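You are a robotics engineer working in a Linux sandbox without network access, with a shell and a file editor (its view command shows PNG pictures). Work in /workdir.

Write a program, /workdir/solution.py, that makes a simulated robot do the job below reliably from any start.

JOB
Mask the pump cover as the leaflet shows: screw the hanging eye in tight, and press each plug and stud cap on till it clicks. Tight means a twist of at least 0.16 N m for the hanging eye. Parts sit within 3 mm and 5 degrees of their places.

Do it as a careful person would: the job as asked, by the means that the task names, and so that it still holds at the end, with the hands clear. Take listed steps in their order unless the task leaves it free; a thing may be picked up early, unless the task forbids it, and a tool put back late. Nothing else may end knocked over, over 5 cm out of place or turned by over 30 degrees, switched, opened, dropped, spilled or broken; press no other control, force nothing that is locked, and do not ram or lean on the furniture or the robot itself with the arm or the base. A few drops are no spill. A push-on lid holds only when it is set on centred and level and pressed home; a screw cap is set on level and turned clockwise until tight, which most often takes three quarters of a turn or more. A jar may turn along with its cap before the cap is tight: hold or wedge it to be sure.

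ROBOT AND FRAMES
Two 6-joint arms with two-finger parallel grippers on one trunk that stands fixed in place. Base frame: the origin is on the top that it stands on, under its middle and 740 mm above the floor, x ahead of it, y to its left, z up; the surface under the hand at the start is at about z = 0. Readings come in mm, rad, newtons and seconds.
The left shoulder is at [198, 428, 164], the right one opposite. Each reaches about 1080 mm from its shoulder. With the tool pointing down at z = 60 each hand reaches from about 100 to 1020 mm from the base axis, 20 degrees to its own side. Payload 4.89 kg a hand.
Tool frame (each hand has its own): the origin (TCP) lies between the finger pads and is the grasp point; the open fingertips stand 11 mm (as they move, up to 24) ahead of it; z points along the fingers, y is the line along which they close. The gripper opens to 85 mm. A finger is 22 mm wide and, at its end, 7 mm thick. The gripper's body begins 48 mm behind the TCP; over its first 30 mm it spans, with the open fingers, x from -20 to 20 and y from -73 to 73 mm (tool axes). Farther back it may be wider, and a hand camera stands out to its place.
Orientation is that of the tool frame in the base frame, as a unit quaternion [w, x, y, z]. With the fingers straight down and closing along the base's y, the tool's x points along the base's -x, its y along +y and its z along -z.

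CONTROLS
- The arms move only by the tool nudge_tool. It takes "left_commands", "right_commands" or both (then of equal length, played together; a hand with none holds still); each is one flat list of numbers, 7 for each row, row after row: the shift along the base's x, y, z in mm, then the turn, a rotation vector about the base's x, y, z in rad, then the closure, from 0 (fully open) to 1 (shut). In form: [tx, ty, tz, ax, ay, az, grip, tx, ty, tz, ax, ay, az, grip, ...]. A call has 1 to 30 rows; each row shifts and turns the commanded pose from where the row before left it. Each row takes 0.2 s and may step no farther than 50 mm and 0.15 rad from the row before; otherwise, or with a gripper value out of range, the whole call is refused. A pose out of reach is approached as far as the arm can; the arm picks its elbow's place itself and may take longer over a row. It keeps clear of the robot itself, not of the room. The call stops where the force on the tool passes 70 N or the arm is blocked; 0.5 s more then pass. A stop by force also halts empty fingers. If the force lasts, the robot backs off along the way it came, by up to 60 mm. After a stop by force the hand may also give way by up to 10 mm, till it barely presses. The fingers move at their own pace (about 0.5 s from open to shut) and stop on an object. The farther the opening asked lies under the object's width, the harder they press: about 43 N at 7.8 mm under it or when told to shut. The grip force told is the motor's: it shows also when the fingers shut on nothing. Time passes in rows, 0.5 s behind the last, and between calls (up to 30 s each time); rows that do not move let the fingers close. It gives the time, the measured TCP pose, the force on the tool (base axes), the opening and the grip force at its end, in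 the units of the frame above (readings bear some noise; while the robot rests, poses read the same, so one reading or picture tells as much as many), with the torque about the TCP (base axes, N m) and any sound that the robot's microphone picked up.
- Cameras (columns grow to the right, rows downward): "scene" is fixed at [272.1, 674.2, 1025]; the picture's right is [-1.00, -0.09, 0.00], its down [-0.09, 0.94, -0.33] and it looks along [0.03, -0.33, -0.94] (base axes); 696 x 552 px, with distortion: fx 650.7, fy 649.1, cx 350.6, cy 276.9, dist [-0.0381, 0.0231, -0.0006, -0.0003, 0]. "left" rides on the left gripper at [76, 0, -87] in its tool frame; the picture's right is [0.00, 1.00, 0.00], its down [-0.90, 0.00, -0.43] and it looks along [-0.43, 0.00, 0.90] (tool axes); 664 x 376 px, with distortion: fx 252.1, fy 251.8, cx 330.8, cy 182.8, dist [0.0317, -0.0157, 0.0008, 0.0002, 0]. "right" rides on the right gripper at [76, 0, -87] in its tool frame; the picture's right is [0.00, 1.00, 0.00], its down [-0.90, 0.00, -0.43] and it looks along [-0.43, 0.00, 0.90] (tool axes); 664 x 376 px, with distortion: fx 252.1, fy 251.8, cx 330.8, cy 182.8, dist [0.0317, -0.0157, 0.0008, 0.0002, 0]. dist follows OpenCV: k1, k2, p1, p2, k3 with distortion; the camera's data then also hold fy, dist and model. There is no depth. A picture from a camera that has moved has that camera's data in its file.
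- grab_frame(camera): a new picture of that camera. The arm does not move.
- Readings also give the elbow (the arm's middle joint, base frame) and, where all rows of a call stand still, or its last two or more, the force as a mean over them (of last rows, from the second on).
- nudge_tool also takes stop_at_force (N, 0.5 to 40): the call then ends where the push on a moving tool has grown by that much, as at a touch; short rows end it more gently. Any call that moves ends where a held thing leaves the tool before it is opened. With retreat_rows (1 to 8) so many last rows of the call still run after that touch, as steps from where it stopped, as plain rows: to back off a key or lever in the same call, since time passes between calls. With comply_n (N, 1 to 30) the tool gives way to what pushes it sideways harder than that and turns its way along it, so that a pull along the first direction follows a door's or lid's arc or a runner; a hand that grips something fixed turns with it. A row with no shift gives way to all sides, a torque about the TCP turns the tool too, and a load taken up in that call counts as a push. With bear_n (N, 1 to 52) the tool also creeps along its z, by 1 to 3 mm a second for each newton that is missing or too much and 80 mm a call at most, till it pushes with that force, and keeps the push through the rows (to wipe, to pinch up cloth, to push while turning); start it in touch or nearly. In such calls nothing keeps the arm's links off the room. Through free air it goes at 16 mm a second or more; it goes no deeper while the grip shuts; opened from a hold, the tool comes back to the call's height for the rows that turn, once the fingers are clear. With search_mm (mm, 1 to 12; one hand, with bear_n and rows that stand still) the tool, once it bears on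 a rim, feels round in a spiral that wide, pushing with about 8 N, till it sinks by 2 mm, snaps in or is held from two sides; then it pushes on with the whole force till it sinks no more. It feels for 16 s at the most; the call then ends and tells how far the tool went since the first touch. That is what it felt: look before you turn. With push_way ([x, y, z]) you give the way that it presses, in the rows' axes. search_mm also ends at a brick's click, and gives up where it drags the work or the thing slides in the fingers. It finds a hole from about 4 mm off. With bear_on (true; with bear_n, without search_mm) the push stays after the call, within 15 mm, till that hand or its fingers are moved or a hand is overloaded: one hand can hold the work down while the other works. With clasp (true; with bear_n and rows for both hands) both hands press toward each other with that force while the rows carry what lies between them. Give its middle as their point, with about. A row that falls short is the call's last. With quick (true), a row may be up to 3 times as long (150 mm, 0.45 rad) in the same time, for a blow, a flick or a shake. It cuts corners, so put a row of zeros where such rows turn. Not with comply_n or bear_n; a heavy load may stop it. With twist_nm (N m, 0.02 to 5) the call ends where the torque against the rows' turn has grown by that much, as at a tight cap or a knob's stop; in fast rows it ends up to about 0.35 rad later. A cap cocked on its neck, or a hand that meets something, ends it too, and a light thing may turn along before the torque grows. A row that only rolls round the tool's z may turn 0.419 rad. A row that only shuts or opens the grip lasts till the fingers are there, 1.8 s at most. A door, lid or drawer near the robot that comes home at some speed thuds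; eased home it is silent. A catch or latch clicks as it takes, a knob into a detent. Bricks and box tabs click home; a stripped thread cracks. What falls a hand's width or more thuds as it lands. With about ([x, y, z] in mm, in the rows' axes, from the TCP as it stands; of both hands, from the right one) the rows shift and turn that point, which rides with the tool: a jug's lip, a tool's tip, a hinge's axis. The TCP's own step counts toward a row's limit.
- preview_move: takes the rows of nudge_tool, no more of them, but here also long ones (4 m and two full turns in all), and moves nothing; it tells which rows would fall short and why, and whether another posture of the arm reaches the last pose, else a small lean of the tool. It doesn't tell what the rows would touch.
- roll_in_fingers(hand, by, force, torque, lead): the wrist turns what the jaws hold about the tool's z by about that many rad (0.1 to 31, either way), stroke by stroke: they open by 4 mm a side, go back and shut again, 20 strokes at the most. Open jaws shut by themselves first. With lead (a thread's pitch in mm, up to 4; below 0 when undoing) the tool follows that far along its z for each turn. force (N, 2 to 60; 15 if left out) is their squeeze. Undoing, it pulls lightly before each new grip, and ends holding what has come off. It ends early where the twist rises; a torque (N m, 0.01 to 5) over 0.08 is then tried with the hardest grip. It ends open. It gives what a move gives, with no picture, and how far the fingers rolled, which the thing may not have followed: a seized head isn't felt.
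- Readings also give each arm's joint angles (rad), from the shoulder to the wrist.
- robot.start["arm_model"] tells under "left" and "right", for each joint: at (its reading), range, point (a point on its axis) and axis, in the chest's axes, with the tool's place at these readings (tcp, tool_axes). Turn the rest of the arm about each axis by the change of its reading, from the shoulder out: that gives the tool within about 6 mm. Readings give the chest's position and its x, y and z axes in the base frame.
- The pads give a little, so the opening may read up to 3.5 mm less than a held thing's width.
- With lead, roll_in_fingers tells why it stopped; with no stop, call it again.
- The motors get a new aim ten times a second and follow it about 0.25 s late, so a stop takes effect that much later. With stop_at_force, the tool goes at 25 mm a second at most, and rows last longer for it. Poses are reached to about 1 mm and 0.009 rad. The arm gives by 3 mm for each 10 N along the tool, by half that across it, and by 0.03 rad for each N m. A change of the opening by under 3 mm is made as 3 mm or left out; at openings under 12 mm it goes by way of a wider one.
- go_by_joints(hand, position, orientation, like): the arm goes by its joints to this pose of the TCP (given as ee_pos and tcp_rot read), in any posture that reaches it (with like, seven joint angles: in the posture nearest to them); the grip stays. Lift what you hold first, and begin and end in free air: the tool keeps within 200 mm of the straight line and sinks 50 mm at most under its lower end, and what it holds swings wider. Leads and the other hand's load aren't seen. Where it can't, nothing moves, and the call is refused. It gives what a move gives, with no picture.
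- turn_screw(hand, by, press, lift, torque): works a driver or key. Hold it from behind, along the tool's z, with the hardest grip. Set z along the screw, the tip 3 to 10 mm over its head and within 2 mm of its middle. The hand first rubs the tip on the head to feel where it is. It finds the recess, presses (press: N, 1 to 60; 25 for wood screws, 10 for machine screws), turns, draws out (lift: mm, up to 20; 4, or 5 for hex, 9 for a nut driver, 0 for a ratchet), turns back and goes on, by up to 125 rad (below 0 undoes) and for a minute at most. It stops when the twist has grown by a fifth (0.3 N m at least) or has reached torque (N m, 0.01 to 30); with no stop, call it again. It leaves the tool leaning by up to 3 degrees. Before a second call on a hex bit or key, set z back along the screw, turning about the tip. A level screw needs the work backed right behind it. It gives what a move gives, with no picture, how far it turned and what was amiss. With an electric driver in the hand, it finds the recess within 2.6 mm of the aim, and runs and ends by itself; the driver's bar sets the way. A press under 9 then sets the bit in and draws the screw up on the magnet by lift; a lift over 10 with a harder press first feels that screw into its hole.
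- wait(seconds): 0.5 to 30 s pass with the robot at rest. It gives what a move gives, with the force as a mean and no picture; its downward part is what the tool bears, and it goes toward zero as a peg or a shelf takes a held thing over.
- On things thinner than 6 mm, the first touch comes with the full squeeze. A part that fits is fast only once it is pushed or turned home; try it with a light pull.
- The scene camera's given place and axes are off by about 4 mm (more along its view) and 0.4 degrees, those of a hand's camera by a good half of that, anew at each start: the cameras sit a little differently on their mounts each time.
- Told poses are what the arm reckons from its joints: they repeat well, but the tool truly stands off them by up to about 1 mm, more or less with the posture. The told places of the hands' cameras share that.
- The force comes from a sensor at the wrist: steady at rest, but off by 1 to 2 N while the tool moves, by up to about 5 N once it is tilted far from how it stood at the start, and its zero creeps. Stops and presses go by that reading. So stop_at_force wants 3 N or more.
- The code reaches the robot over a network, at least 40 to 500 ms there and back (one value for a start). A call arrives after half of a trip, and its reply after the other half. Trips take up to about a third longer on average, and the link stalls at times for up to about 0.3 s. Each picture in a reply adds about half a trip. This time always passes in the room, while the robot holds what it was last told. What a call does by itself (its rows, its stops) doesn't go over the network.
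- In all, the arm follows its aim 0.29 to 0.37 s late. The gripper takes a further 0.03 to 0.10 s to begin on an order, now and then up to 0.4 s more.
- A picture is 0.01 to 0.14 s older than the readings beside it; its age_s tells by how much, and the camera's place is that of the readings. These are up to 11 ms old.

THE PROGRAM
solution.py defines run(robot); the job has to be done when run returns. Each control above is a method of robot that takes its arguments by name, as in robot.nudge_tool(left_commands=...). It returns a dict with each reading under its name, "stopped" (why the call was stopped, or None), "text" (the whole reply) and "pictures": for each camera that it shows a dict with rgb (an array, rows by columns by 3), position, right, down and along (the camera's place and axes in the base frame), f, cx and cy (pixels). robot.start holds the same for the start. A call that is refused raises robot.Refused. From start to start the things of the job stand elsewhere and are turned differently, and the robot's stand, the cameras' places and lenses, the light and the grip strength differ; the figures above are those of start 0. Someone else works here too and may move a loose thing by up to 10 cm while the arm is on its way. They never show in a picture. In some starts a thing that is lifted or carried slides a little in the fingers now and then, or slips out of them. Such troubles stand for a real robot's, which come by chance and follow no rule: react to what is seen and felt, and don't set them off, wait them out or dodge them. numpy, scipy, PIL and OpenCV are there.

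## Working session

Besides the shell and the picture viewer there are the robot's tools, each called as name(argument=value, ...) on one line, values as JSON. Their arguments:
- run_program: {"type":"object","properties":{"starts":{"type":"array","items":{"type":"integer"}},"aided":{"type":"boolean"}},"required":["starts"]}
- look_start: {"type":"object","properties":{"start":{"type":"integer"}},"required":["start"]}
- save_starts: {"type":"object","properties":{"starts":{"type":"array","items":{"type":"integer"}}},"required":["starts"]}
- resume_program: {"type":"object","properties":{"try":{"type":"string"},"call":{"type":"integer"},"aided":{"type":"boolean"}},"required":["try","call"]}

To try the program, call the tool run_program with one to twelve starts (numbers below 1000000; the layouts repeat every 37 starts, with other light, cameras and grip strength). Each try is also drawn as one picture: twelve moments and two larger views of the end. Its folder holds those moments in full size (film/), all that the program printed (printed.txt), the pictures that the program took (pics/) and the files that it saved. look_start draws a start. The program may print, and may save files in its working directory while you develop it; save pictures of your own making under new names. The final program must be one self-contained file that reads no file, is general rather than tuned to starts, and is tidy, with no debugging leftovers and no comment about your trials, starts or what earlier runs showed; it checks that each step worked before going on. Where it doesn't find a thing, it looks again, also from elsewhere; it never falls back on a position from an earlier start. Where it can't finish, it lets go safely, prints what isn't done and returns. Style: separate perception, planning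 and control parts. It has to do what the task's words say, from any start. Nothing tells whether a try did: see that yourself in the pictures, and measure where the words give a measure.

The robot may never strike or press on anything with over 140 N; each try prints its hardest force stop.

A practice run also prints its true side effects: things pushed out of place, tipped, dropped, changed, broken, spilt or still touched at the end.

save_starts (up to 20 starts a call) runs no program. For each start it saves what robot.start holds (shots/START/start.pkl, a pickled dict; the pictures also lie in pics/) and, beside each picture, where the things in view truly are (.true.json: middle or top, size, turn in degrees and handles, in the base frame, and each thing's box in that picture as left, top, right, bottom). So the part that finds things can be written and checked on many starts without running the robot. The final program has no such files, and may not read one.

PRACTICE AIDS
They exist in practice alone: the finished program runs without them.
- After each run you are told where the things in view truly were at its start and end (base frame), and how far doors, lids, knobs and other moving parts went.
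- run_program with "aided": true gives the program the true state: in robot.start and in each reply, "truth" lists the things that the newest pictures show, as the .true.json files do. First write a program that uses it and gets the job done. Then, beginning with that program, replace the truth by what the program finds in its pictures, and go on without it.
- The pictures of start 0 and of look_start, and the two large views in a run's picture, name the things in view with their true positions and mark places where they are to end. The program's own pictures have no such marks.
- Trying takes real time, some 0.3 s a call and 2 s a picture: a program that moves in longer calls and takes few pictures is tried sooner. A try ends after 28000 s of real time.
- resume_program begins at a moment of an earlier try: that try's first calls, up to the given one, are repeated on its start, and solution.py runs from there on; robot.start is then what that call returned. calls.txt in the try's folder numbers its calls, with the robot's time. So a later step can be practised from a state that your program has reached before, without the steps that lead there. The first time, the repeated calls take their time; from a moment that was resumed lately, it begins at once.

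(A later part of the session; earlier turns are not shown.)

```bash
cd /workdir && cat dev/src/00_head.py dev/src/10_models.py dev/src/30_motion.py
```

```text
"""Mask a pump cover: hanging eye, large plug, two small plugs, four stud caps, in that order.

The arm nearer to the cover looks the bench over with its hand camera, and calibrates that camera
on the cover. It takes each part with a slanted hand, turns it upright and stands it in its seat.
Then it comes from above, to screw the eye tight or to press a plug or cap till it snaps.
Lengths are in mm and angles in rad; places are in the base frame unless said otherwise.
"""
from contextlib import contextmanager
from dataclasses import dataclass, field, replace
from functools import cached_property, lru_cache
from itertools import islice, product

import cv2
import numpy as np
from numpy.linalg import norm
from scipy.ndimage import map_coordinates
from scipy.optimize import least_squares
from scipy.spatial.transform import Rotation


class Failure(Exception):
    """A step that did not work out."""


# ======================================================================================
# Geometry
# ======================================================================================

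EX, EY, UP = np.eye(3)
rad = np.radians


def unit(v):
    v = np.asarray(v, float)
    return v / np.maximum(norm(v, axis=-1, keepdims=True), 1e-12)


def dot(a, b):
    return (a * b).sum(-1)


def turn(vector):
    return Rotation.from_rotvec(vector).as_matrix()


def turn_vector(matrix):
    return Rotation.from_matrix(matrix).as_rotvec()


def heading(azimuth):
    return np.stack([np.cos(azimuth), np.sin(azimuth), np.zeros_like(azimuth, float)], -1)


def azimuth_of(v):
    return float(np.arctan2(v[1], v[0]))


def angle_between(a, b):
    return float(np.arccos(np.clip(unit(a) @ unit(b), -1, 1)))


def around(count):
    return np.arange(count) * 2 * np.pi / count


def at_height(point, z):
    return np.array([point[0], point[1], z], float)


def axes_from(z, y=None):
    """Axes with the given z, and with y as near as may be to the given one (level if none)."""
    z = unit(z)
    if y is None:
        y = np.cross(UP, z) if abs(z[2]) < 0.999 else EY
    x = unit(np.cross(y, z))
    return np.column_stack([x, np.cross(z, x), z])


def pointing_down(azimuth, tilt=0.0):
    """Tool axes with the camera's side toward azimuth; a positive tilt swings the fingers that way."""
    return axes_from(-UP, np.cross(-UP, heading(azimuth))) @ turn(EY * tilt)


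@dataclass(frozen=True, eq=False)
class Pose:
    """A place with axes, or a row of many."""
    p: np.ndarray
    R: np.ndarray = field(default_factory=lambda: np.eye(3))

    @staticmethod
    def row(poses):
        return Pose(np.reshape([pose.p for pose in poses], (-1, 3)), np.reshape([pose.R for pose in poses], (-1, 3, 3)))

    def __getitem__(self, index):
        return Pose(self.p[index], self.R[index])

    def __matmul__(self, other):
        return Pose(self.p + (self.R @ other.p[..., None])[..., 0], self.R @ other.R)

    def __call__(self, points):
        return np.asarray(points, float) @ self.R.T + self.p

    def local(self, points):
        return (np.asarray(points, float) - self.p) @ self.R

    def inverse(self):
        back = np.swapaxes(self.R, -1, -2)
        return Pose(-(back @ self.p[..., None])[..., 0], back)

    def shifted(self, shift):
        return Pose(self.p + shift, self.R)

    def stepped(self, step):
        """Moved by a shift and a turn vector, both along its own axes."""
        return self @ Pose(np.asarray(step[:3], float), turn(step[3:6]))

    def toward(self, other, share):
        swing = turn_vector(other.R @ self.R.T)
        return Pose(self.p + share * (other.p - self.p), turn(share * swing) @ self.R)

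    def gap(self, other):
        return norm(other.p - self.p), norm(turn_vector(other.R @ self.R.T))

    @property
    def axis(self):
        return self.R[..., 2]


def flat_pose(x, y, yaw, z=0.0):
    return Pose(np.array([x, y, z], float), turn(UP * yaw))


def prism_distance(local, half, radius):
    q = np.abs(local) - half
    side = (np.hypot(np.maximum(q[..., 0], 0), np.maximum(q[..., 1], 0))
            + np.minimum(np.maximum(q[..., 0], q[..., 1]), 0) - radius)
    return np.hypot(np.maximum(side, 0), np.maximum(q[..., 2], 0)) + np.minimum(np.maximum(side, q[..., 2]), 0)


@dataclass(frozen=True, eq=False)
class Solid:
    """A prism along its own z with a rounded rectangle as its section: a box, a rod or a plate."""
    pose: Pose
    half: tuple
    radius: float = 0.0
    margin: float = 0.0     # that a hand has to keep from it

    def moved(self, pose):
        return replace(self, pose=pose @ self.pose)

    def distance(self, points):
        return prism_distance(self.pose.local(points), self.half, self.radius)

    @cached_property
    def mesh(self):
        """Points spread over its sides."""
        rim = np.array([np.sign(d) * self.half + self.radius * d for d in heading(around(12) + 0.1)])
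        rim = np.linspace(rim, np.roll(rim, 1, 0), 6, endpoint=False)
        return self.pose(np.linspace(rim - UP * self.half[2], rim + UP * self.half[2], 6).reshape(-1, 3))


def moved(solids, pose):
    return [solid.moved(pose) for solid in solids]


def shunned(solids, margin):
    return [replace(solid, margin=margin) for solid in solids]


def box(xs, ys, zs, radius=0.0):
    spans = np.array([xs, ys, zs], float)
    half = np.abs(spans[:, 1] - spans[:, 0]) / 2 - [radius, radius, 0]
    return Solid(Pose(spans.mean(1)), tuple(half), radius)


def rod(start, end, radius):
    start, end = np.asarray(start, float), np.asarray(end, float)
    return Solid(Pose((start + end) / 2, axes_from(end - start)), (0, 0, norm(end - start) / 2), radius)


def pillar(x, y, top, radius):
    return rod((x, y, 0), (x, y, top), radius)


# ======================================================================================
# Shapes of the things and of the robot
# ======================================================================================

@dataclass(frozen=True)
class Kind:
    """A sort of part. Its z axis points up when it is fitted; its origin is its (ring's) middle."""
    name: str
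    profile: tuple      # (height, radius) from the lower end up
    colour: str
    rest_slope: float = 0.0     # of its axis, as it lies on its side
    rest_height: float = 0.0    # of its origin, as it lies on its side

    @property
    def foot(self):
        return -self.profile[0][0]

    @property
    def top(self):
        return RING_RADIUS + RING_TUBE if self is EYE else self.profile[-1][0]

    @property
    def girth(self):
        return 2 * (self.top if self is EYE else max(radius for _, radius in self.profile))

    def radius_at(self, height):
        return float(np.interp(height, *np.transpose(self.profile)))


RING_RADIUS, RING_TUBE = 14.0, 3.9      # the eye's ring lies in its own y-z plane
THREAD_PITCH = 1.25
EYE = Kind("hanging eye", ((-35, 4), (-22.1, 4), (-22, 10), (-19, 9.6), (-16, 7.8), (-14, 5.5)), "steel", rad(-10), 6.6)
LARGE_PLUG = Kind("large plug", ((-16.5, 14.3), (15.5, 19.0), (16.5, 18.2)), "red", rad(8), 16.5)
SMALL_PLUG = Kind("small plug", ((-15.4, 5.45), (14.4, 9.55), (15.4, 8.75)), "blue", rad(7.6), 7.4)
CAP = Kind("stud cap", ((-14.25, 6.85), (11.0, 6.85), (14.25, 4.85)), "green", 0.0, 7.0)
CAP_SEAM = 6.5      # the height of a thin dark line round the cap
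COLOURED = (LARGE_PLUG, SMALL_PLUG, CAP)


@dataclass(frozen=True)
class Seat:
    """Where a part goes, in the cover's frame."""
    kind: Kind
    mouth: tuple    # the middle of the bore's rim or of the stud's tip
    depth: float    # how far past the mouth the part's lower end comes by its own weight
    entry: float    # how far the hand leads it in
    travel: float = 1.0     # from where it comes by its weight to home


STUDS = [(x, y) for x in (-86, 86) for y in (-51, 51)]
EYE_SEAT = Seat(EYE, (0, 52, 30), 7.0, 6.0, 5.0)
SEATS = ([EYE_SEAT, Seat(LARGE_PLUG, (0, -12, 50), 12.5, 9.0)]
         + [Seat(SMALL_PLUG, (x, 0, 38), 10.5, 7.0) for x in (-68, 68)]
         + [Seat(CAP, (x, y, 35), 18.3, 9.0) for x, y in STUDS])

# The cover's machined edges as (x, y, z, radius), and its plate as (half length, half width, height).
COVER_CIRCLES = ([(0, -12, 50, r) for r in (16.4, 29.4)] + [(0, 52, 30, r) for r in (3.3, 11.5)]
                 + [(x, 0, 38, r) for x in (-68, 68) for r in (6.8, 15.0)] + [(x, y, 15, 10.1) for x, y in STUDS])
COVER_BORES = COVER_CIRCLES[0:8:2]
COVER_PLATE = (109.5, 74.5, 11.5)
COVER_BOSSES = [pillar(0, -12, 50, 29), pillar(0, 52, 30, 11), pillar(-68, 0, 38, 14.5), pillar(68, 0, 38, 14.5)]
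COVER_STUDS = [pillar(x, y, 35, 4) for x, y in STUDS]
COVER_SOLIDS = ([box((-110, 110), (-75, 75), (0, 12), 16), box((-68, 68), (-5, 5), (0, 26))]
                + COVER_BOSSES + COVER_STUDS + [pillar(x, y, 15, 10) for x, y in STUDS])
COVER_BRIGHT = COVER_STUDS + [rod((x, y, z - 1), (x, y, z), r) for x, y, z, r in COVER_CIRCLES]

# The leaflet's sheet leans back toward its own +y; its origin is the middle of its foot.
SHEET_HALF_WIDTH, SHEET_RISE = 210.0, np.array([0, 134.0, 265.0])
LEAFLET_SOLIDS = [Solid(Pose(SHEET_RISE / 2, axes_from(SHEET_RISE)), (1, SHEET_HALF_WIDTH, norm(SHEET_RISE) / 2), 6),
                  box((-200, 200), (70, 195), (0, 130)), box((-200, 200), (20, 195), (0, 30))]

# The wooden holders as (half length, half width, height), with their holes or pegs as (x, y, radius).
BLOCK, BLOCK_HOLES = (65.0, 62.5, 21.0), [(-35, -25, 16.5), (-35, 35, 4.5), (30, -30, 7.5), (30, 30, 7.5)]
BOARD, BOARD_PEGS = (60.0, 60.0, 12.0), [(x, y, 3) for x in (-30, 30) for y in (-30, 30)]
BLOCK_SOLIDS = [box((-BLOCK[0], BLOCK[0]), (-BLOCK[1], BLOCK[1]), (0, BLOCK[2]))]
BOARD_SOLIDS = ([box((-BOARD[0], BOARD[0]), (-BOARD[1], BOARD[1]), (0, BOARD[2]))]
                + [pillar(x, y, 21, r) for x, y, r in BOARD_PEGS])

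BENCH = box((-3000, 3000), (-3000, 3000), (-100, 0))
POST_SOLIDS = ([pillar(0, 0, 50, 53), box((-105, 62), (-45, 45), (45, 105), 25), rod((-15, 0, 60), (-55, 0, 300), 28)]
               + shunned([rod((-55, 0, 300), (-170, 0, 1000), 28)], 33))

FULL_OPENING = 85.3
PAD_HALF_WIDTH = 11.0
CAMERA_IN_TOOL = Pose(np.array([76.0, 0, -87.0]), axes_from((-0.4305, 0, 0.9026), (-0.9026, 0, -0.4305)))
CAMERA_SLANT = rad(25.5)


def tip_reach(opening):
    """How far the fingertips stand ahead of the TCP; they swing on links of 57 mm."""
    return 24.3 - 57.15 * (1 - np.sqrt(1 - (opening / 114.3 - 0.094) ** 2))


@lru_cache(maxsize=None)
def finger_solids(opening):
    """What the fingers hide from the hand's camera, in the tool frame."""
    tip, solids = tip_reach(opening), []
    for side in (-1, 1):
        inner = side * opening / 2
        solids += [box((-11, 11), (inner, inner + side * 7.5), (tip - 38, tip)),
                   box((-8, 8), (inner + side * 7, inner + side * 14), (tip - 38, tip - 1)),
                   box((-15, 15), (inner + side, inner + side * 27), (tip - 54, tip - 32))]
        for root, thick in ((14, 11), (58 + opening / 9, 11)):
            link = rod((0, inner + side * (10 if root < 20 else 22), tip - 42), (0, side * root, -66), thick)
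            solids.append(replace(link, half=(0, 9, link.half[2])))
    return solids + [box((-20, 20), (-42, 42), (-70, -52))]


@lru_cache(maxsize=None)
def hand_balls(opening):
    """The hand as balls (x, y, z, radius) in the tool frame: tight at the pads, generous farther back."""
    tip, balls = tip_reach(opening), []
    for side in (-1, 1):
        inner = opening / 2
        balls += [(x, side * (inner + y), tip - z, 0) for x in np.linspace(-11, 11, 7) for y in (0, 3.5, 7)
                  for z in (0, 3.5, 7, 11, 15, 20, 26, 32) if abs(x) == 11 or y != 3.5 or z == 0]
        balls += [(x, side * (inner + 9.5), tip - z, 4) for x in (-4, 4) for z in (10, 15, 20, 26, 32)]
        balls += [(x, side * (inner + y), tip - 45, 13) for x in (-5, 5) for y in (8, 18)]
        for share in (0.33, 0.66, 1):
            y, z = (inner + 18) * (1 - share) + (54 + opening / 7) * share, (tip - 45) * (1 - share) - (62 + opening / 4) * share
            balls += [(x, side * y, z, 14) for x in (-7, 7)]
        balls += [(0, side * 18, -70, 26), (-44, side * 8, -92, 18), (-44, side * 8, -109, 18)]
    balls += [(0, 0, -z, 45) for z in (118, 145, 175, 205, 240)] + [(84, 0, -98, 26), (55, 0, -113, 14)]
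    return np.array(balls, float)


@lru_cache(maxsize=None)
def part_balls(kind):
    """A part as balls (x, y, z, radius) in its own frame."""
    low, high = kind.profile[0][0], kind.profile[-1][0]
    heights = np.linspace(low + kind.radius_at(low), high - kind.radius_at(high), 6)
    balls = [(0, 0, h, kind.radius_at(h)) for h in heights]
    if kind is EYE:
        balls += [(0, RING_RADIUS * c, RING_RADIUS * s, RING_TUBE) for c, s, _ in heading(around(20))]
    return np.array(balls, float)


@dataclass(eq=False)
class Part:
    kind: Kind
    pose: Pose
    support: float = 0.0    # how much of its outline the pictures bear out, from 0 to 1
    likeness: float = 0.0   # how well they show its colour and shape, from 0 to 1

    @property
    def clear(self):
        """Whether the pictures leave little doubt about it."""
        return self.support + self.likeness > 0.72 if self.kind is EYE else self.support > 0.6

    def solids(self):
        pose, kind = self.pose, self.kind
        if kind is EYE:
            pieces = [((-RING_TUBE, 0, 0), (RING_TUBE, 0, 0), kind.top), (-22 * UP, -15 * UP, 10), (-35 * UP, -22 * UP, 4)]
        else:
            cuts = np.linspace(-kind.foot, kind.top, 2 if kind is CAP else 4)
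            pieces = [(a * UP, b * UP, max(kind.radius_at(a), kind.radius_at(b - 1))) for a, b in zip(cuts, cuts[1:])]
        return [rod(*piece).moved(pose) for piece in pieces]


class Chain:
    """Kinematics of one arm, with the elbow up and the wrist ahead. The left arm mirrors the right."""
    UPPER, FORE, OFFSET, WRIST, TOOL = 425.0, 392.0, 134.0, 100.0, 242.1

    def __init__(self, side, start):
        model = start["arm_model"][side]
        self.side, self.shoulder = side, np.add(model["point"][0], start["chest position"])
        self.mirror = np.array([1.0, 1.0 if side == "right" else -1.0, 1.0])
        self.limits = np.delete(model["range"], 2, axis=0) + [0.06, -0.06]
        self.limits[4] = 0.4, np.pi - 0.4

    def frames(self, q):
        """For rows of joint angles: the tool's poses, and each link as (start, end, radius)."""
        pan, lift, bend, pitch, yaw, roll = np.atleast_2d(q).T[..., None]
        ahead = heading(pan[:, 0])
        side = np.cross(UP, ahead)
        elbow = self.UPPER * (np.sin(lift) * ahead + np.cos(lift) * UP)
        wrist = elbow + self.FORE * (np.sin(lift + bend) * ahead + np.cos(lift + bend) * UP)
        dip = lift + bend - pitch
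        out = np.cos(dip) * ahead - np.sin(dip) * UP
        z = np.sin(yaw) * np.cross(side, out) + np.cos(yaw) * side
        x = -np.cos(roll) * out - np.sin(roll) * np.cross(z, out)
        knee = wrist + self.OFFSET * side
        hub = knee + self.WRIST * out
        links = [(0 * side - 150 * UP, 0 * side - 90 * UP, 72), (0 * side - 90 * UP, 0 * side + 20 * UP, 62),
                 (0 * side, 158 * side, 62), (138 * side, elbow + 138 * side, 54), (elbow + 150 * side, elbow, 60),
                 (elbow + 7 * side, wrist + 7 * side, 42), (wrist - 13 * side, knee, 44),
                 (knee - 10 * out, hub + 10 * out, 44), (hub - 20 * z, hub, 44)]
        m = self.mirror
        axes = np.stack([x, np.cross(z, x), z], -1) * m[:, None] * m
        links = [(self.shoulder + a * m, self.shoulder + b * m, r) for a, b, r in links]
        return Pose(self.shoulder + (hub + self.TOOL * z) * m, axes), links

    def pose(self, q):
        return self.frames(q)[0][0]

    def joints(self, pose):
        """The joint angles for a tool pose or a row of them, whatever their limits. Out of reach the elbow is straight."""
        m = self.mirror
        x, _, z = np.moveaxis(pose.R * m[:, None] * m, -1, 0)
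        hub = (pose.p - self.shoulder) * m - self.TOOL * z
        pan = np.arctan2(hub[..., 1], hub[..., 0]) - np.arcsin(self.OFFSET / np.maximum(norm(hub[..., :2], axis=-1), self.OFFSET))
        ahead = heading(pan)
        dip = np.arctan2(-dot(z, ahead), -z[..., 2])
        out = np.cos(dip)[..., None] * ahead - np.sin(dip)[..., None] * UP
        wrist = hub - self.WRIST * out
        reach, rise = dot(wrist, ahead), wrist[..., 2]
        bend = np.arccos(np.clip((reach ** 2 + rise ** 2 - self.UPPER ** 2 - self.FORE ** 2) / (2 * self.UPPER * self.FORE), -1, 1))
        lift = np.arctan2(reach, rise) - np.arctan2(self.FORE * np.sin(bend), self.UPPER + self.FORE * np.cos(bend))
        yaw = np.arccos(np.clip(dot(z, np.cross(UP, ahead)), -1, 1))
        return np.stack([pan, lift, bend, lift + bend - dip, yaw, np.arctan2(-dot(x, np.cross(z, out)), -dot(x, out))], -1)

    def allowed(self, q):
        """Which rows of joint angles lie within the limits and clear of the singular postures."""
        q = np.atleast_2d(q)
        lift, fore = q[:, 1], q[:, 1] + q[:, 2]
        ahead = self.UPPER * np.sin(lift) + self.FORE * np.sin(fore) + self.WRIST * np.cos(fore - q[:, 3])
        return ((q >= self.limits[:, 0]) & (q <= self.limits[:, 1])).all(1) & (ahead > 70) & (q[:, 2] > 0.3)

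    def solids(self, q):
        """The arm as solids, from its base out."""
        tools, links = self.frames(q)
        hand = [box((-60, 105), (-80, 80), (-125, -55)), box((-22, 22), (-80, 80), (-55, 25)), rod(-242 * UP, -120 * UP, 45)]
        rods = [rod(a[0] - r * unit(b[0] - a[0]), b[0] + r * unit(b[0] - a[0]), r) for a, b, r in links]
        return shunned(rods + moved(hand, tools[0]), 6)


# ======================================================================================
# Planning: free space
# ======================================================================================

HOVER = 45.0        # how far from a grasp or a place the hand stops before it comes straight in


class Space:
    """Tells where one arm can go among given solids, with a given opening and maybe a part in hand.

    Rooms are least distances, one for each of a row of poses; they are capped, and below zero in a collision.
    """
    LINK_MARGIN, SELF_MARGIN, CAP = 15.0, 36.0, 40.0

    def __init__(self, chain, solids, opening, held=None):
        self.chain, self.solids, self.opening = chain, solids, opening
        self.poses = Pose.row([solid.pose for solid in solids])
        self.halves, self.radii, self.margins = map(np.array, zip(*((solid.half, solid.radius, solid.margin) for solid in solids)))
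        self.hand = hand_balls(round(opening))
        if held is not None:
            balls = part_balls(held.kind)
            self.hand = np.vstack([self.hand, np.c_[held.pose(balls[:, :3]), balls[:, 3]]])

    def _room(self, points, radii, cap=CAP, margin=0.0):
        room, middles, margins = np.full(len(points), cap), points.mean(1), np.maximum(self.margins, margin)
        spans = (norm(points - middles[:, None], axis=-1) + radii).max(1)
        local = np.einsum("nsi,sij->nsj", middles[:, None] - self.poses.p, self.poses.R)
        near = prism_distance(local, self.halves, self.radii) - spans[:, None] - margins < cap
        for k in np.flatnonzero(near.any(0)):
            gaps = (self.solids[k].distance(points[near[:, k]]) - radii).min(1)
            room[near[:, k]] = np.minimum(room[near[:, k]], gaps - margins[k])
        return room

    @staticmethod
    def _placed(tools, balls):
        return tools.p[:, None] + balls[:, :3] @ np.swapaxes(tools.R, 1, 2), balls[:, 3]

    def pad_room(self, tools, cap=CAP):
        return self._room(*self._placed(tools, self.hand[self.hand[:, 2] > -15]), cap)

    def body_room(self, tools, cap=CAP):
        return self._room(*self._placed(tools, self.hand[self.hand[:, 2] <= -15]), cap)

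    def hand_room(self, tools, cap=CAP):
        return np.minimum(self.pad_room(tools, cap), self.body_room(tools, cap))

    def link_room(self, q):
        """The room of the arm's links beyond their margins, from the solids and from each other."""
        tools, links = self.chain.frames(q)

        def string(chosen):
            shares = [np.linspace(0, 1, 2 + int(norm(b[0] - a[0]) / 40))[:, None] for a, b, _ in chosen]
            return (np.concatenate([a[:, None] + s * (b - a)[:, None] for (a, b, _), s in zip(chosen, shares)], 1),
                    np.concatenate([np.full(len(s), r) for (_, _, r), s in zip(chosen, shares)]))

        def off_link(link, points, radii):
            a, b, radius = link
            along = (b - a)[:, None]
            share = np.clip(dot(points - a[:, None], along) / dot(along, along), 0, 1)
            return (norm(points - a[:, None] - share[..., None] * along, axis=-1) - radii - radius).min(1)

        hand = self._placed(tools, self.hand[(self.hand[:, 3] >= 4) & (self.hand[:, 2] > -180)])
        gaps = [off_link(link, *hand) for link in links[:6]] + [off_link(link, *string(links[6:])) for link in links[:4]]
        room = np.minimum(self._room(*string(links[2:]), margin=self.LINK_MARGIN), np.min(gaps, 0) - self.SELF_MARGIN)
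        return np.where(self.chain.allowed(q), room, -100.0)

    def room(self, q):
        """The room of the whole arm, for rows of joint angles."""
        links = self.link_room(q)
        return np.minimum(self.hand_room(self.chain.frames(q)[0]), np.where(links < 0, links, np.inf))

    def shaft_room(self, tools, ways=UP):
        """The room of the whole arm as the tool goes from each pose straight out to where it hovers."""
        low, high = self.chain.joints(tools), self.chain.joints(tools.shifted(ways * HOVER))
        room = np.where(np.abs(high - low).max(1) < 1.5, self.hand_room(tools, 15.0), -100.0)
        for q in (low, high, self.chain.joints(tools.shifted(ways * HOVER / 3)), self.chain.joints(tools.shifted(ways * HOVER / 1.5))):
            if (room > 0).any():
                room[room > 0] = np.minimum(room[room > 0], self.room(q[room > 0]))
        return room

    def _free(self, a, b, margin):
        """Whether the straight way in joint space keeps the margin, which tapers off at tight ends."""
        count = 2 + int(np.abs(b - a).max() / 0.05)
        shares = np.linspace(0, 1, count)
        if count > 12 and self.room(a + shares[3:-3:4, None] * (b - a)).min() < min(0, *self.room([a, b])) - 1:
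            return False
        room = self.room(a + shares[:, None] * (b - a))
        steps = np.arange(count)
        wanted = np.minimum(margin, np.minimum(room[0] - 1 + 2 * steps, room[-1] - 1 + 2 * steps[::-1]))
        return bool((room >= wanted).all())

    def routes(self, start, goal, margin=15.0):
        """Free ways from start to goal as joint waypoints: the straight one, then those with one or two detours."""
        if self._free(start, goal, margin):
            yield [start, goal]
        rng = np.random.default_rng(0)
        vias = []
        for spread in np.repeat([0.15, 0.3, 0.5, 0.8], 60):
            via = start + rng.uniform(-0.1, 1.1, 6 if spread > 0.2 else 1) * (goal - start) + rng.normal(0, spread, 6) * [0.7, 0.6, 0.6, 0.7, 0.5, 1]
            vias.append(via - [0, 0.1, 0.3, 0.4, 0, 0] * rng.uniform(0, 1.5, 1))
        vias = np.array(vias)
        vias = vias[self.room(vias) > margin]
        vias = vias[np.argsort(norm(vias - start, axis=1) + norm(vias - goal, axis=1))]
        from_start, to_goal = [], []
        for via in vias[:60]:
            first, second = self._free(start, via, margin), self._free(via, goal, margin)
            if first and second:
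                yield [start, via, goal]
            from_start += [via] * first
            to_goal += [via] * second
        for a, b in product(from_start[:8], to_goal[:8]):
            if self._free(a, b, margin):
                yield [start, a, b, goal]


def camera_pose(place, axes):
    """The tool pose with these axes that brings the camera to a place."""
    return Pose(place - axes @ CAMERA_IN_TOOL.p, axes)


def viewpoints(space, start, target, distance, count, variety=0.0):
    """Joint angles from which the camera sees a target, over the fingertips, from well spread directions.

    With variety the hand is also turned differently from view to view.
    """
    options = list(product(around(12), rad([-12, 18, 48]), (-0.45, 0, 0.45), (1, 1.3, 1.7)))
    axes, farther = np.array([pointing_down(*option[:2]) for option in options]), np.array(options)[:, 3]
    offsets = np.array([R @ [-0.3, aside, 0.954] * distance * far for R, (_, _, aside, far) in zip(axes, options)])
    joints = space.chain.joints(camera_pose(target - offsets, axes))
    lines = target - offsets[:, None] * np.linspace(0.2, 1, 12)[:, None]
    hidden = np.min([solid.distance(lines).min(1) for solid in space.solids + space.chain.solids(start)[:2]], 0) < 8
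    merit = np.where(space.room(joints) > 20, 0.0, -np.inf) - 0.6 * (farther - 1) - 1.5 * hidden
    sights, chosen = unit(offsets), []
    for _ in range(count):
        gain = merit - 0.08 * np.abs(joints - (joints[chosen[-1]] if chosen else start)).max(1)
        if chosen:
            gain += np.arccos(np.clip(sights @ sights[chosen].T, -1, 1)).min(1).clip(0, 0.7)
            gain += variety * norm(axes[:, None] - axes[chosen], axis=(2, 3)).min(1)
        else:
            gain -= np.arccos(-sights[:, 2].clip(-1, 1))
        if not np.isfinite(gain.max()):
            raise Failure("no place to look from")
        chosen.append(int(gain.argmax()))
    return list(joints[chosen])
```

```bash
cd /workdir && cat dev/src/32_plan.py dev/src/34_planner.py
```

```text
# ======================================================================================
# Planning: grasps, and places for the part in hand
# ======================================================================================

CLEARANCE = 1.2     # that the fingers keep from what a part rests on
RELEASE = 10.0      # by how much the fingers open to let go
GIVE = 15.0         # by how much the arm gives under a hard push
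MOST_SLANT = rad(70)
TILTS = rad([0, 12, 24, 32, 39, 45, 50, 57])
GRIP_HEIGHTS = {LARGE_PLUG: (12,), SMALL_PLUG: (9, 12), CAP: (3, 6.5)}


@dataclass(frozen=True, eq=False)
class Pinch:
    """A line through a part along which the pads can hold it, and the pieces of it that they must miss."""
    point: np.ndarray
    across: np.ndarray
    width: float
    merit: float = 0.0
    avoid: tuple = ()


@dataclass(frozen=True, eq=False)
class Grasp:
    tool: Pose
    opening: float
    merit: float
    way: np.ndarray         # along which the hand leaves, and against which it comes
    held: Part              # with its pose in the tool frame
    width: float
    direct: bool = False    # whether the part can go to its seat without being laid down and taken anew


@dataclass(frozen=True, eq=False)
class Placing:
    tool: Pose
    opening: float
    merit: float
    seat: Seat = None
    way = UP


def true_pinches(part):
    """Pinches that keep a part as it lies and leave its lower end free."""
    kind, pose = part.kind, part.pose
    if kind is EYE:
        shank, highest = tuple(part.solids()[1:]), unit(UP - pose.R[:, 0] * pose.R[2, 0])
        found = [Pinch(pose.p, pose.R @ [0, np.cos(swing), np.sin(swing)], kind.girth, -3 * abs(swing), shank)
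                 for swing in rad([0, -22, 22, -45, 45])]
        found += [Pinch(pose.p + 7 * highest, pose.R[:, 0], 2 * RING_TUBE, 1, shank)]
    else:
        standing = abs(pose.axis[2]) > 0.95
        lines = unit(np.cross(heading(around(24)[:12]) if standing else UP[None], pose.axis))
        found = [Pinch(pose(UP * height), line, kind.girth) for line in lines for height in GRIP_HEIGHTS[kind]]
    return [pinch for pinch in found if abs(pinch.across[2]) < 0.65]


def makeshift_pinches(part):
    """Level pinches that do to lift a part out of a tight place, though it may turn in them."""
    kind, pose = part.kind, part.pose
    middle, way = pose(UP * (kind.top - kind.foot) / 2), azimuth_of(pose.axis)
    length = (kind.top + kind.foot) * norm(pose.axis[:2])
    if kind is EYE:
        lowest = min(pose(UP * RING_RADIUS)[2], pose(-UP * kind.foot)[2])
        return [Pinch(at_height(middle, lowest), heading(way + skew), length + 2, -4 * abs(skew)) for skew in rad([0, -12, 12])]
    return [Pinch(middle + shift * pose.axis, heading(way + np.pi / 2), kind.girth) for shift in (0, -5, -10)] + [
        Pinch(middle, heading(way + skew), length * np.cos(skew) + kind.girth * abs(np.sin(skew)), -1 - abs(np.sin(2 * skew)))
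        for skew in rad(np.arange(-75, 76, 15))]


def raised_clear(spaces, tools, way):
    """Tool poses, moved along way as far as the pads need for their clearance."""
    for _ in range(3):
        lack = CLEARANCE - np.min([space.pad_room(tools, CLEARANCE) for space in spaces], 0)
        tools = tools.shifted(np.outer(lack, way))
    return tools


def grasps(chain, solids, part, pinches):
    """The grasps at these pinches that have room among the solids, best first."""
    found = []
    for pinch, gap in product(pinches, (6.0, 3.0)):
        opened, shut = (Space(chain, solids + list(pinch.avoid), pinch.width + 2 * more) for more in (gap, 0))
        tip, down = tip_reach(pinch.width), unit(pinch.across * pinch.across[2] - UP)
        turns = [axes_from(down, side * pinch.across) @ turn(EY * tilt) for side in (-1, 1) for tilt in np.r_[TILTS, -TILTS[1:]]]
        tools = Pose.row([Pose(pinch.point - axes @ [x, 0, tip - 8], axes) for axes in turns for x in (0, -3, 3, -6, 6)])
        tools = raised_clear([opened, shut], tools, -down)
        x, _, z = (tools.inverse() @ Pose(pinch.point)).p.T
        overlap = np.minimum(PAD_HALF_WIDTH - np.abs(x), tip - z)
        free = np.minimum(opened.hand_room(tools, CLEARANCE), shut.hand_room(tools, CLEARANCE)) > CLEARANCE - 0.3
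        merits = np.where(free & (overlap > 2.2), np.minimum(overlap, 4) + 0.15 * overlap, -np.inf).reshape(len(turns), -1)
        tools, merits = tools[merits.argmax(1) + np.arange(len(turns)) * merits.shape[1]], merits.max(1)
        merits += pinch.merit + 0.4 * gap + 0.2 * opened.body_room(tools, 10.0) - 0.5 * np.arccos(-tools.axis[:, 2].clip(-1, 1))
        merits += 0.08 * opened.link_room(chain.joints(tools)).clip(0, 15)
        for ways in (np.tile(UP, (len(turns), 1)), -tools.axis):
            for k in np.flatnonzero(np.isfinite(merits) & (opened.shaft_room(tools, ways) > CLEARANCE - 0.3)):
                held = replace(part, pose=tools[k].inverse() @ part.pose)
                found.append(Grasp(tools[k], opened.opening, merits[k] - 2 * (1 - ways[k, 2]), ways[k], held, pinch.width))
                merits[k] = -np.inf
    return sorted(found, key=lambda grasp: -grasp.merit)


def slant_of(held):
    """By how much the hand leans when the part in it stands upright."""
    return angle_between(held.pose.axis, -UP)


def seatings(chain, solids, held, width, cover, seats):
    """The ways to stand the part in hand in one of the seats, best first."""
    space, options = Space(chain, solids, width + RELEASE), list(product(seats, around(24)))
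    tools = Pose.row([seated_pose(cover, seat, seat.entry, yaw) for seat, yaw in options]) @ held.pose.inverse()
    room, sunk = space.shaft_room(tools), tools.shifted(np.outer([seat.entry - seat.depth for seat, _ in options], UP))
    merits = (0.5 * np.minimum(room, 4) + 0.2 * space.body_room(tools, 12.0) + 0.3 * space.hand_room(sunk, 4.0).clip(-3, 4) - 1.2
              + 0.05 * space.link_room(chain.joints(tools)).clip(0, 20))
    return [Placing(tools[k], space.opening, merits[k], options[k][0]) for k in np.argsort(-merits) if room[k] > 1.5]


def direct_grasps(chain, solids, candidates, cover, seats):
    """Those of the grasps from which the part can be stood in a seat, rated with that in mind, best first."""
    found = []
    for grasp in [grasp for grasp in candidates if slant_of(grasp.held) <= MOST_SLANT][:24]:
        placings = seatings(chain, solids, grasp.held, grasp.width, cover, seats)
        if placings:
            ease = placings[0].merit + 0.04 * min(len(placings), 12) - 2 * max(slant_of(grasp.held) - 1, 0)
            found.append(replace(grasp, merit=grasp.merit + ease, direct=True))
    return sorted(found, key=lambda grasp: -grasp.merit)


def lay_down(held, width):
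    """How the part in hand is let go over the origin: (tool pose, its rest pose, its fall); None if it would fall far."""
    kind = held.kind
    rests = [lying_pose(kind, np.zeros(3), 0.0) @ Pose(np.zeros(3), turn(UP * spin)) for spin in around(2 if kind is EYE else 72)]
    rests = Pose.row(rests + [Pose(UP * kind.foot)] * (kind is LARGE_PLUG))
    tools = rests @ held.pose.inverse()
    falls = np.maximum(CLEARANCE - Space(None, [BENCH], width).hand_room(tools), 0)
    best = np.argmin(falls + 10 * tools.axis[:, 2] + 10 * np.abs(tools.R[:, 2, 1]) - 10 * rests.axis[:, 2])
    return (tools[best].shifted(UP * falls[best]), rests[best], falls[best]) if falls[best] < 12 else None


def layings(chain, solids, held, width, spots):
    """Ways to put the part in hand down at one of the spots, with how it then rests; the first spots first."""
    space, way = Space(chain, solids, width + RELEASE), lay_down(held, width)
    for spot in spots if way else []:
        tool, rest, fall = way
        shifts = Pose.row([Pose(at_height(spot, 0), turn(UP * yaw)) for yaw in around(12)])
        tools = shifts @ tool
        roomy = (space.shaft_room(tools.shifted(UP)) > CLEARANCE) & (space.link_room(chain.joints(tools)) > 10)
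        for k in np.flatnonzero(roomy):
            yield Placing(tools[k], space.opening, -fall), Part(held.kind, shifts[k] @ rest)


def pressings(chain, solids, top):
    """Tool poses with the shut fingertips on a point, best first. They lean only where they must, and then touch it with their lower edge."""
    options = list(product(rad([0, 8, -8, 16, -16, 24, -24]), around(24)))
    axes = np.array([pointing_down(azimuth, tilt) for tilt, azimuth in options])
    tilts, space = np.array(options)[:, 0], Space(chain, solids, 0)
    tools = Pose(top - axes[:, :, 2] * tip_reach(0) + axes[:, :, 0] * np.sign(tilts)[:, None] * (PAD_HALF_WIDTH - 1), axes)
    room = np.minimum(space.shaft_room(tools.shifted(-3 * UP)), space.link_room(chain.joints(tools.shifted(-GIVE * UP))))
    merits = 0.1 * np.minimum(room, 10) - 10 * np.abs(tilts)
    return [Placing(tools[k], 0.0, merits[k]) for k in np.argsort(-merits) if room[k] > 1.5]


EYE_OPENING = 44.0      # in which the ring turns freely


def turning_pose(axis, azimuth, tilt, by_rim):
    """The tool pose that has the standing eye between the pads: by its ring's rim, or by its faces above the collar."""
    axes = pointing_down(azimuth, tilt)
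    if by_rim:
        height, reach = 54.0, tip_reach(EYE.girth) - 9
    else:
        height, reach = 50 + 4 * np.cos(tilt) + PAD_HALF_WIDTH * abs(np.sin(tilt)), tip_reach(2 * RING_TUBE) - 4
    return Pose(at_height(axis, height) - axes[:, 2] * reach, axes)


@dataclass(frozen=True, eq=False)
class Sweep:
    """The clockwise strokes of a hand on the eye: each is made at a tilt, and ends with the tool at a pose."""
    tool: Pose
    tilt: float
    stroke: float
    merit: float
    opening, way = EYE_OPENING, UP

    @property
    def end(self):
        return azimuth_of(self.tool.R[:, 0])


def sweeps(chain, solids, axis):
    """Half turns about an upright axis, or else quarter turns, best first; the hand leans only where it must."""
    azimuths, space, found = around(48), Space(chain, solids, EYE_OPENING), []
    for tilt, (count, bonus) in product(rad([0, 15, -15, 30, -30, 42, -42]), ((24, 10), (12, 0))):
        tools = Pose.row([turning_pose(axis, azimuth, tilt, count < 24) for azimuth in azimuths])
        joints = chain.joints(tools)
        room = np.minimum(space.shaft_room(tools) + 3, np.minimum(space.body_room(tools), space.link_room(joints))).clip(0, 8)
        for first in range(48):
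            run = np.arange(first, first + count + 1) % 48
            if room[run].min() > 4 and np.abs(np.diff(joints[run], axis=0)).max() < 0.5:
                merit = room[run].min() + bonus - 6 * abs(tilt) - np.abs(joints[run, 5]).max()
                found.append(Sweep(tools[first], tilt, azimuths[count], merit))
    return sorted(found, key=lambda sweep: -sweep.merit)


# ======================================================================================
# Planning: which arm does what
# ======================================================================================

class Planner:
    """Plans for either arm while the other one is parked. The near arm has the first turn."""
    PARKING = np.array([[2.36, -0.1, 0.7, 0.6, np.pi / 2, 0], [1.0, -0.4, 1.0, 0.6, np.pi / 2, 0]])

    def __init__(self, scene, chains, posture_of):
        self.scene, self.chains, self.parking = scene, chains, dict(zip(chains, self.PARKING))
        self.posture_of = posture_of    # gives the joint angles that a chain has now
        self.failed = []    # tool poses that did not work out

    @contextmanager
    def trying(self, tool):
        """Keeps a tool pose out of later plans if what is done with it fails."""
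        try:
            yield
        except Failure:
            self.failed.append(tool)
            raise

    def _solids(self, chain, without=None):
        other, = (other for other in self.chains if other is not chain)
        return self.scene.solids(without) + other.solids(self.parking[other])

    def _untried(self, options):
        return [option for option in options
                if not any(way < 10 and swing < 0.15 for way, swing in map(option.tool.gap, self.failed))]

    def _handiest(self, chain, placings):
        """The best of the placings, with the way to it counted in; None if there is none."""
        return max(self._untried(placings), default=None,
                   key=lambda placing: placing.merit - 0.2 * np.abs(chain.joints(placing.tool) - self.posture_of(chain)).max())

    def _grasps(self, chain, part, pinches):
        return self._untried(grasps(chain, self._solids(chain, part), part, pinches))

    def _direct(self, chain, part, pinches):
        seats = self.scene.free_seats(part.kind)
        return direct_grasps(chain, self._solids(chain, part), self._grasps(chain, part, pinches), self.scene.cover, seats)

    def _seater(self, kind):
        """The first arm that can bring a well held part of this kind to a free seat."""
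        held = Part(kind, Pose(UP * 16, axes_from((-1, 0, -1))))
        for chain in self.chains:
            if len(seatings(chain, self._solids(chain), held, kind.girth, self.scene.cover, self.scene.free_seats(kind))) > 1:
                return chain
        return self.chains[0]

    def laying(self, chain, held, width, near):
        """The place to put a held part down from which it is best taken to a seat; None if there is none."""
        seater, rated = self._seater(held.kind), []
        spots = sorted(self.scene.spots(near), key=lambda spot: norm((spot - seater.shoulder)[:2]) < 340)
        for placing, part in islice(layings(chain, self._solids(chain), held, width, spots), 48):
            if self._untried([placing]):
                onward = self._direct(seater, part, true_pinches(part)[:2])
                rated.append(replace(placing, merit=placing.merit + (onward[0].merit if onward else -20)))
            if sum(placing.merit > 0 for placing in rated) == 6:
                break
        return max(rated, key=lambda placing: placing.merit, default=None)

    def _best_grasp(self, chain, part, pinches):
        """With pinches given, a grasp from which the part can be laid down; else a direct one. None if there is none."""
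        if pinches:
            found = (grasp for grasp in self._grasps(chain, part, pinches(part)) if lay_down(grasp.held, grasp.width))
        else:
            found = self._direct(chain, part, true_pinches(part))
        return next(iter(found), None)

    def taking(self, parts, chains):
        """(chain, part, grasp) for the easiest next move of one of these parts, with one of these arms."""
        near, far = self.chains
        for chain, pinches in ((self._seater(parts[0].kind), None), (near, true_pinches), (far, None), (far, true_pinches),
                               (near, makeshift_pinches), (far, makeshift_pinches)):
            found = [(chain, part, grasp) for part in parts if chain in chains and (grasp := self._best_grasp(chain, part, pinches))]
            if found:
                return max(found, key=lambda plan: plan[2].merit)
        raise Failure(f"no way to take the {parts[0].kind.name}")

    def seating(self, chain, held, width):
        scene = self.scene
        placing = self._handiest(chain, seatings(chain, self._solids(chain), held, width, scene.cover, scene.free_seats(held.kind)))
        if placing is None:
            raise Failure(f"no way to seat the {held.kind.name} as it is held")
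        return placing

    def pressing(self, part, chains):
        """(chain, placing) for pressing on a standing part; the first arm that need hardly lean is taken."""
        found = []
        for chain in chains:
            placing = self._handiest(chain, pressings(chain, self._solids(chain, part), part.pose(UP * part.kind.top)))
            found += [(chain, placing)] if placing else []
            if found and found[-1][1].merit > -1.5:
                break
        if not found:
            raise Failure(f"no way to press the {part.kind.name}")
        return max(found, key=lambda pair: pair[1].merit)

    def sweep(self, eye, chains):
        """(chain, sweep) for turning the eye; the first arm that has good room is taken."""
        found = []
        for chain in chains:
            found += [(chain, sweep) for sweep in self._untried(sweeps(chain, self._solids(chain, eye), eye.pose.p))[:1]]
            if found and found[-1][1].merit > 10:
                break
        if not found:
            raise Failure("no room to turn the hanging eye")
        return max(found, key=lambda pair: pair[1].merit)
```

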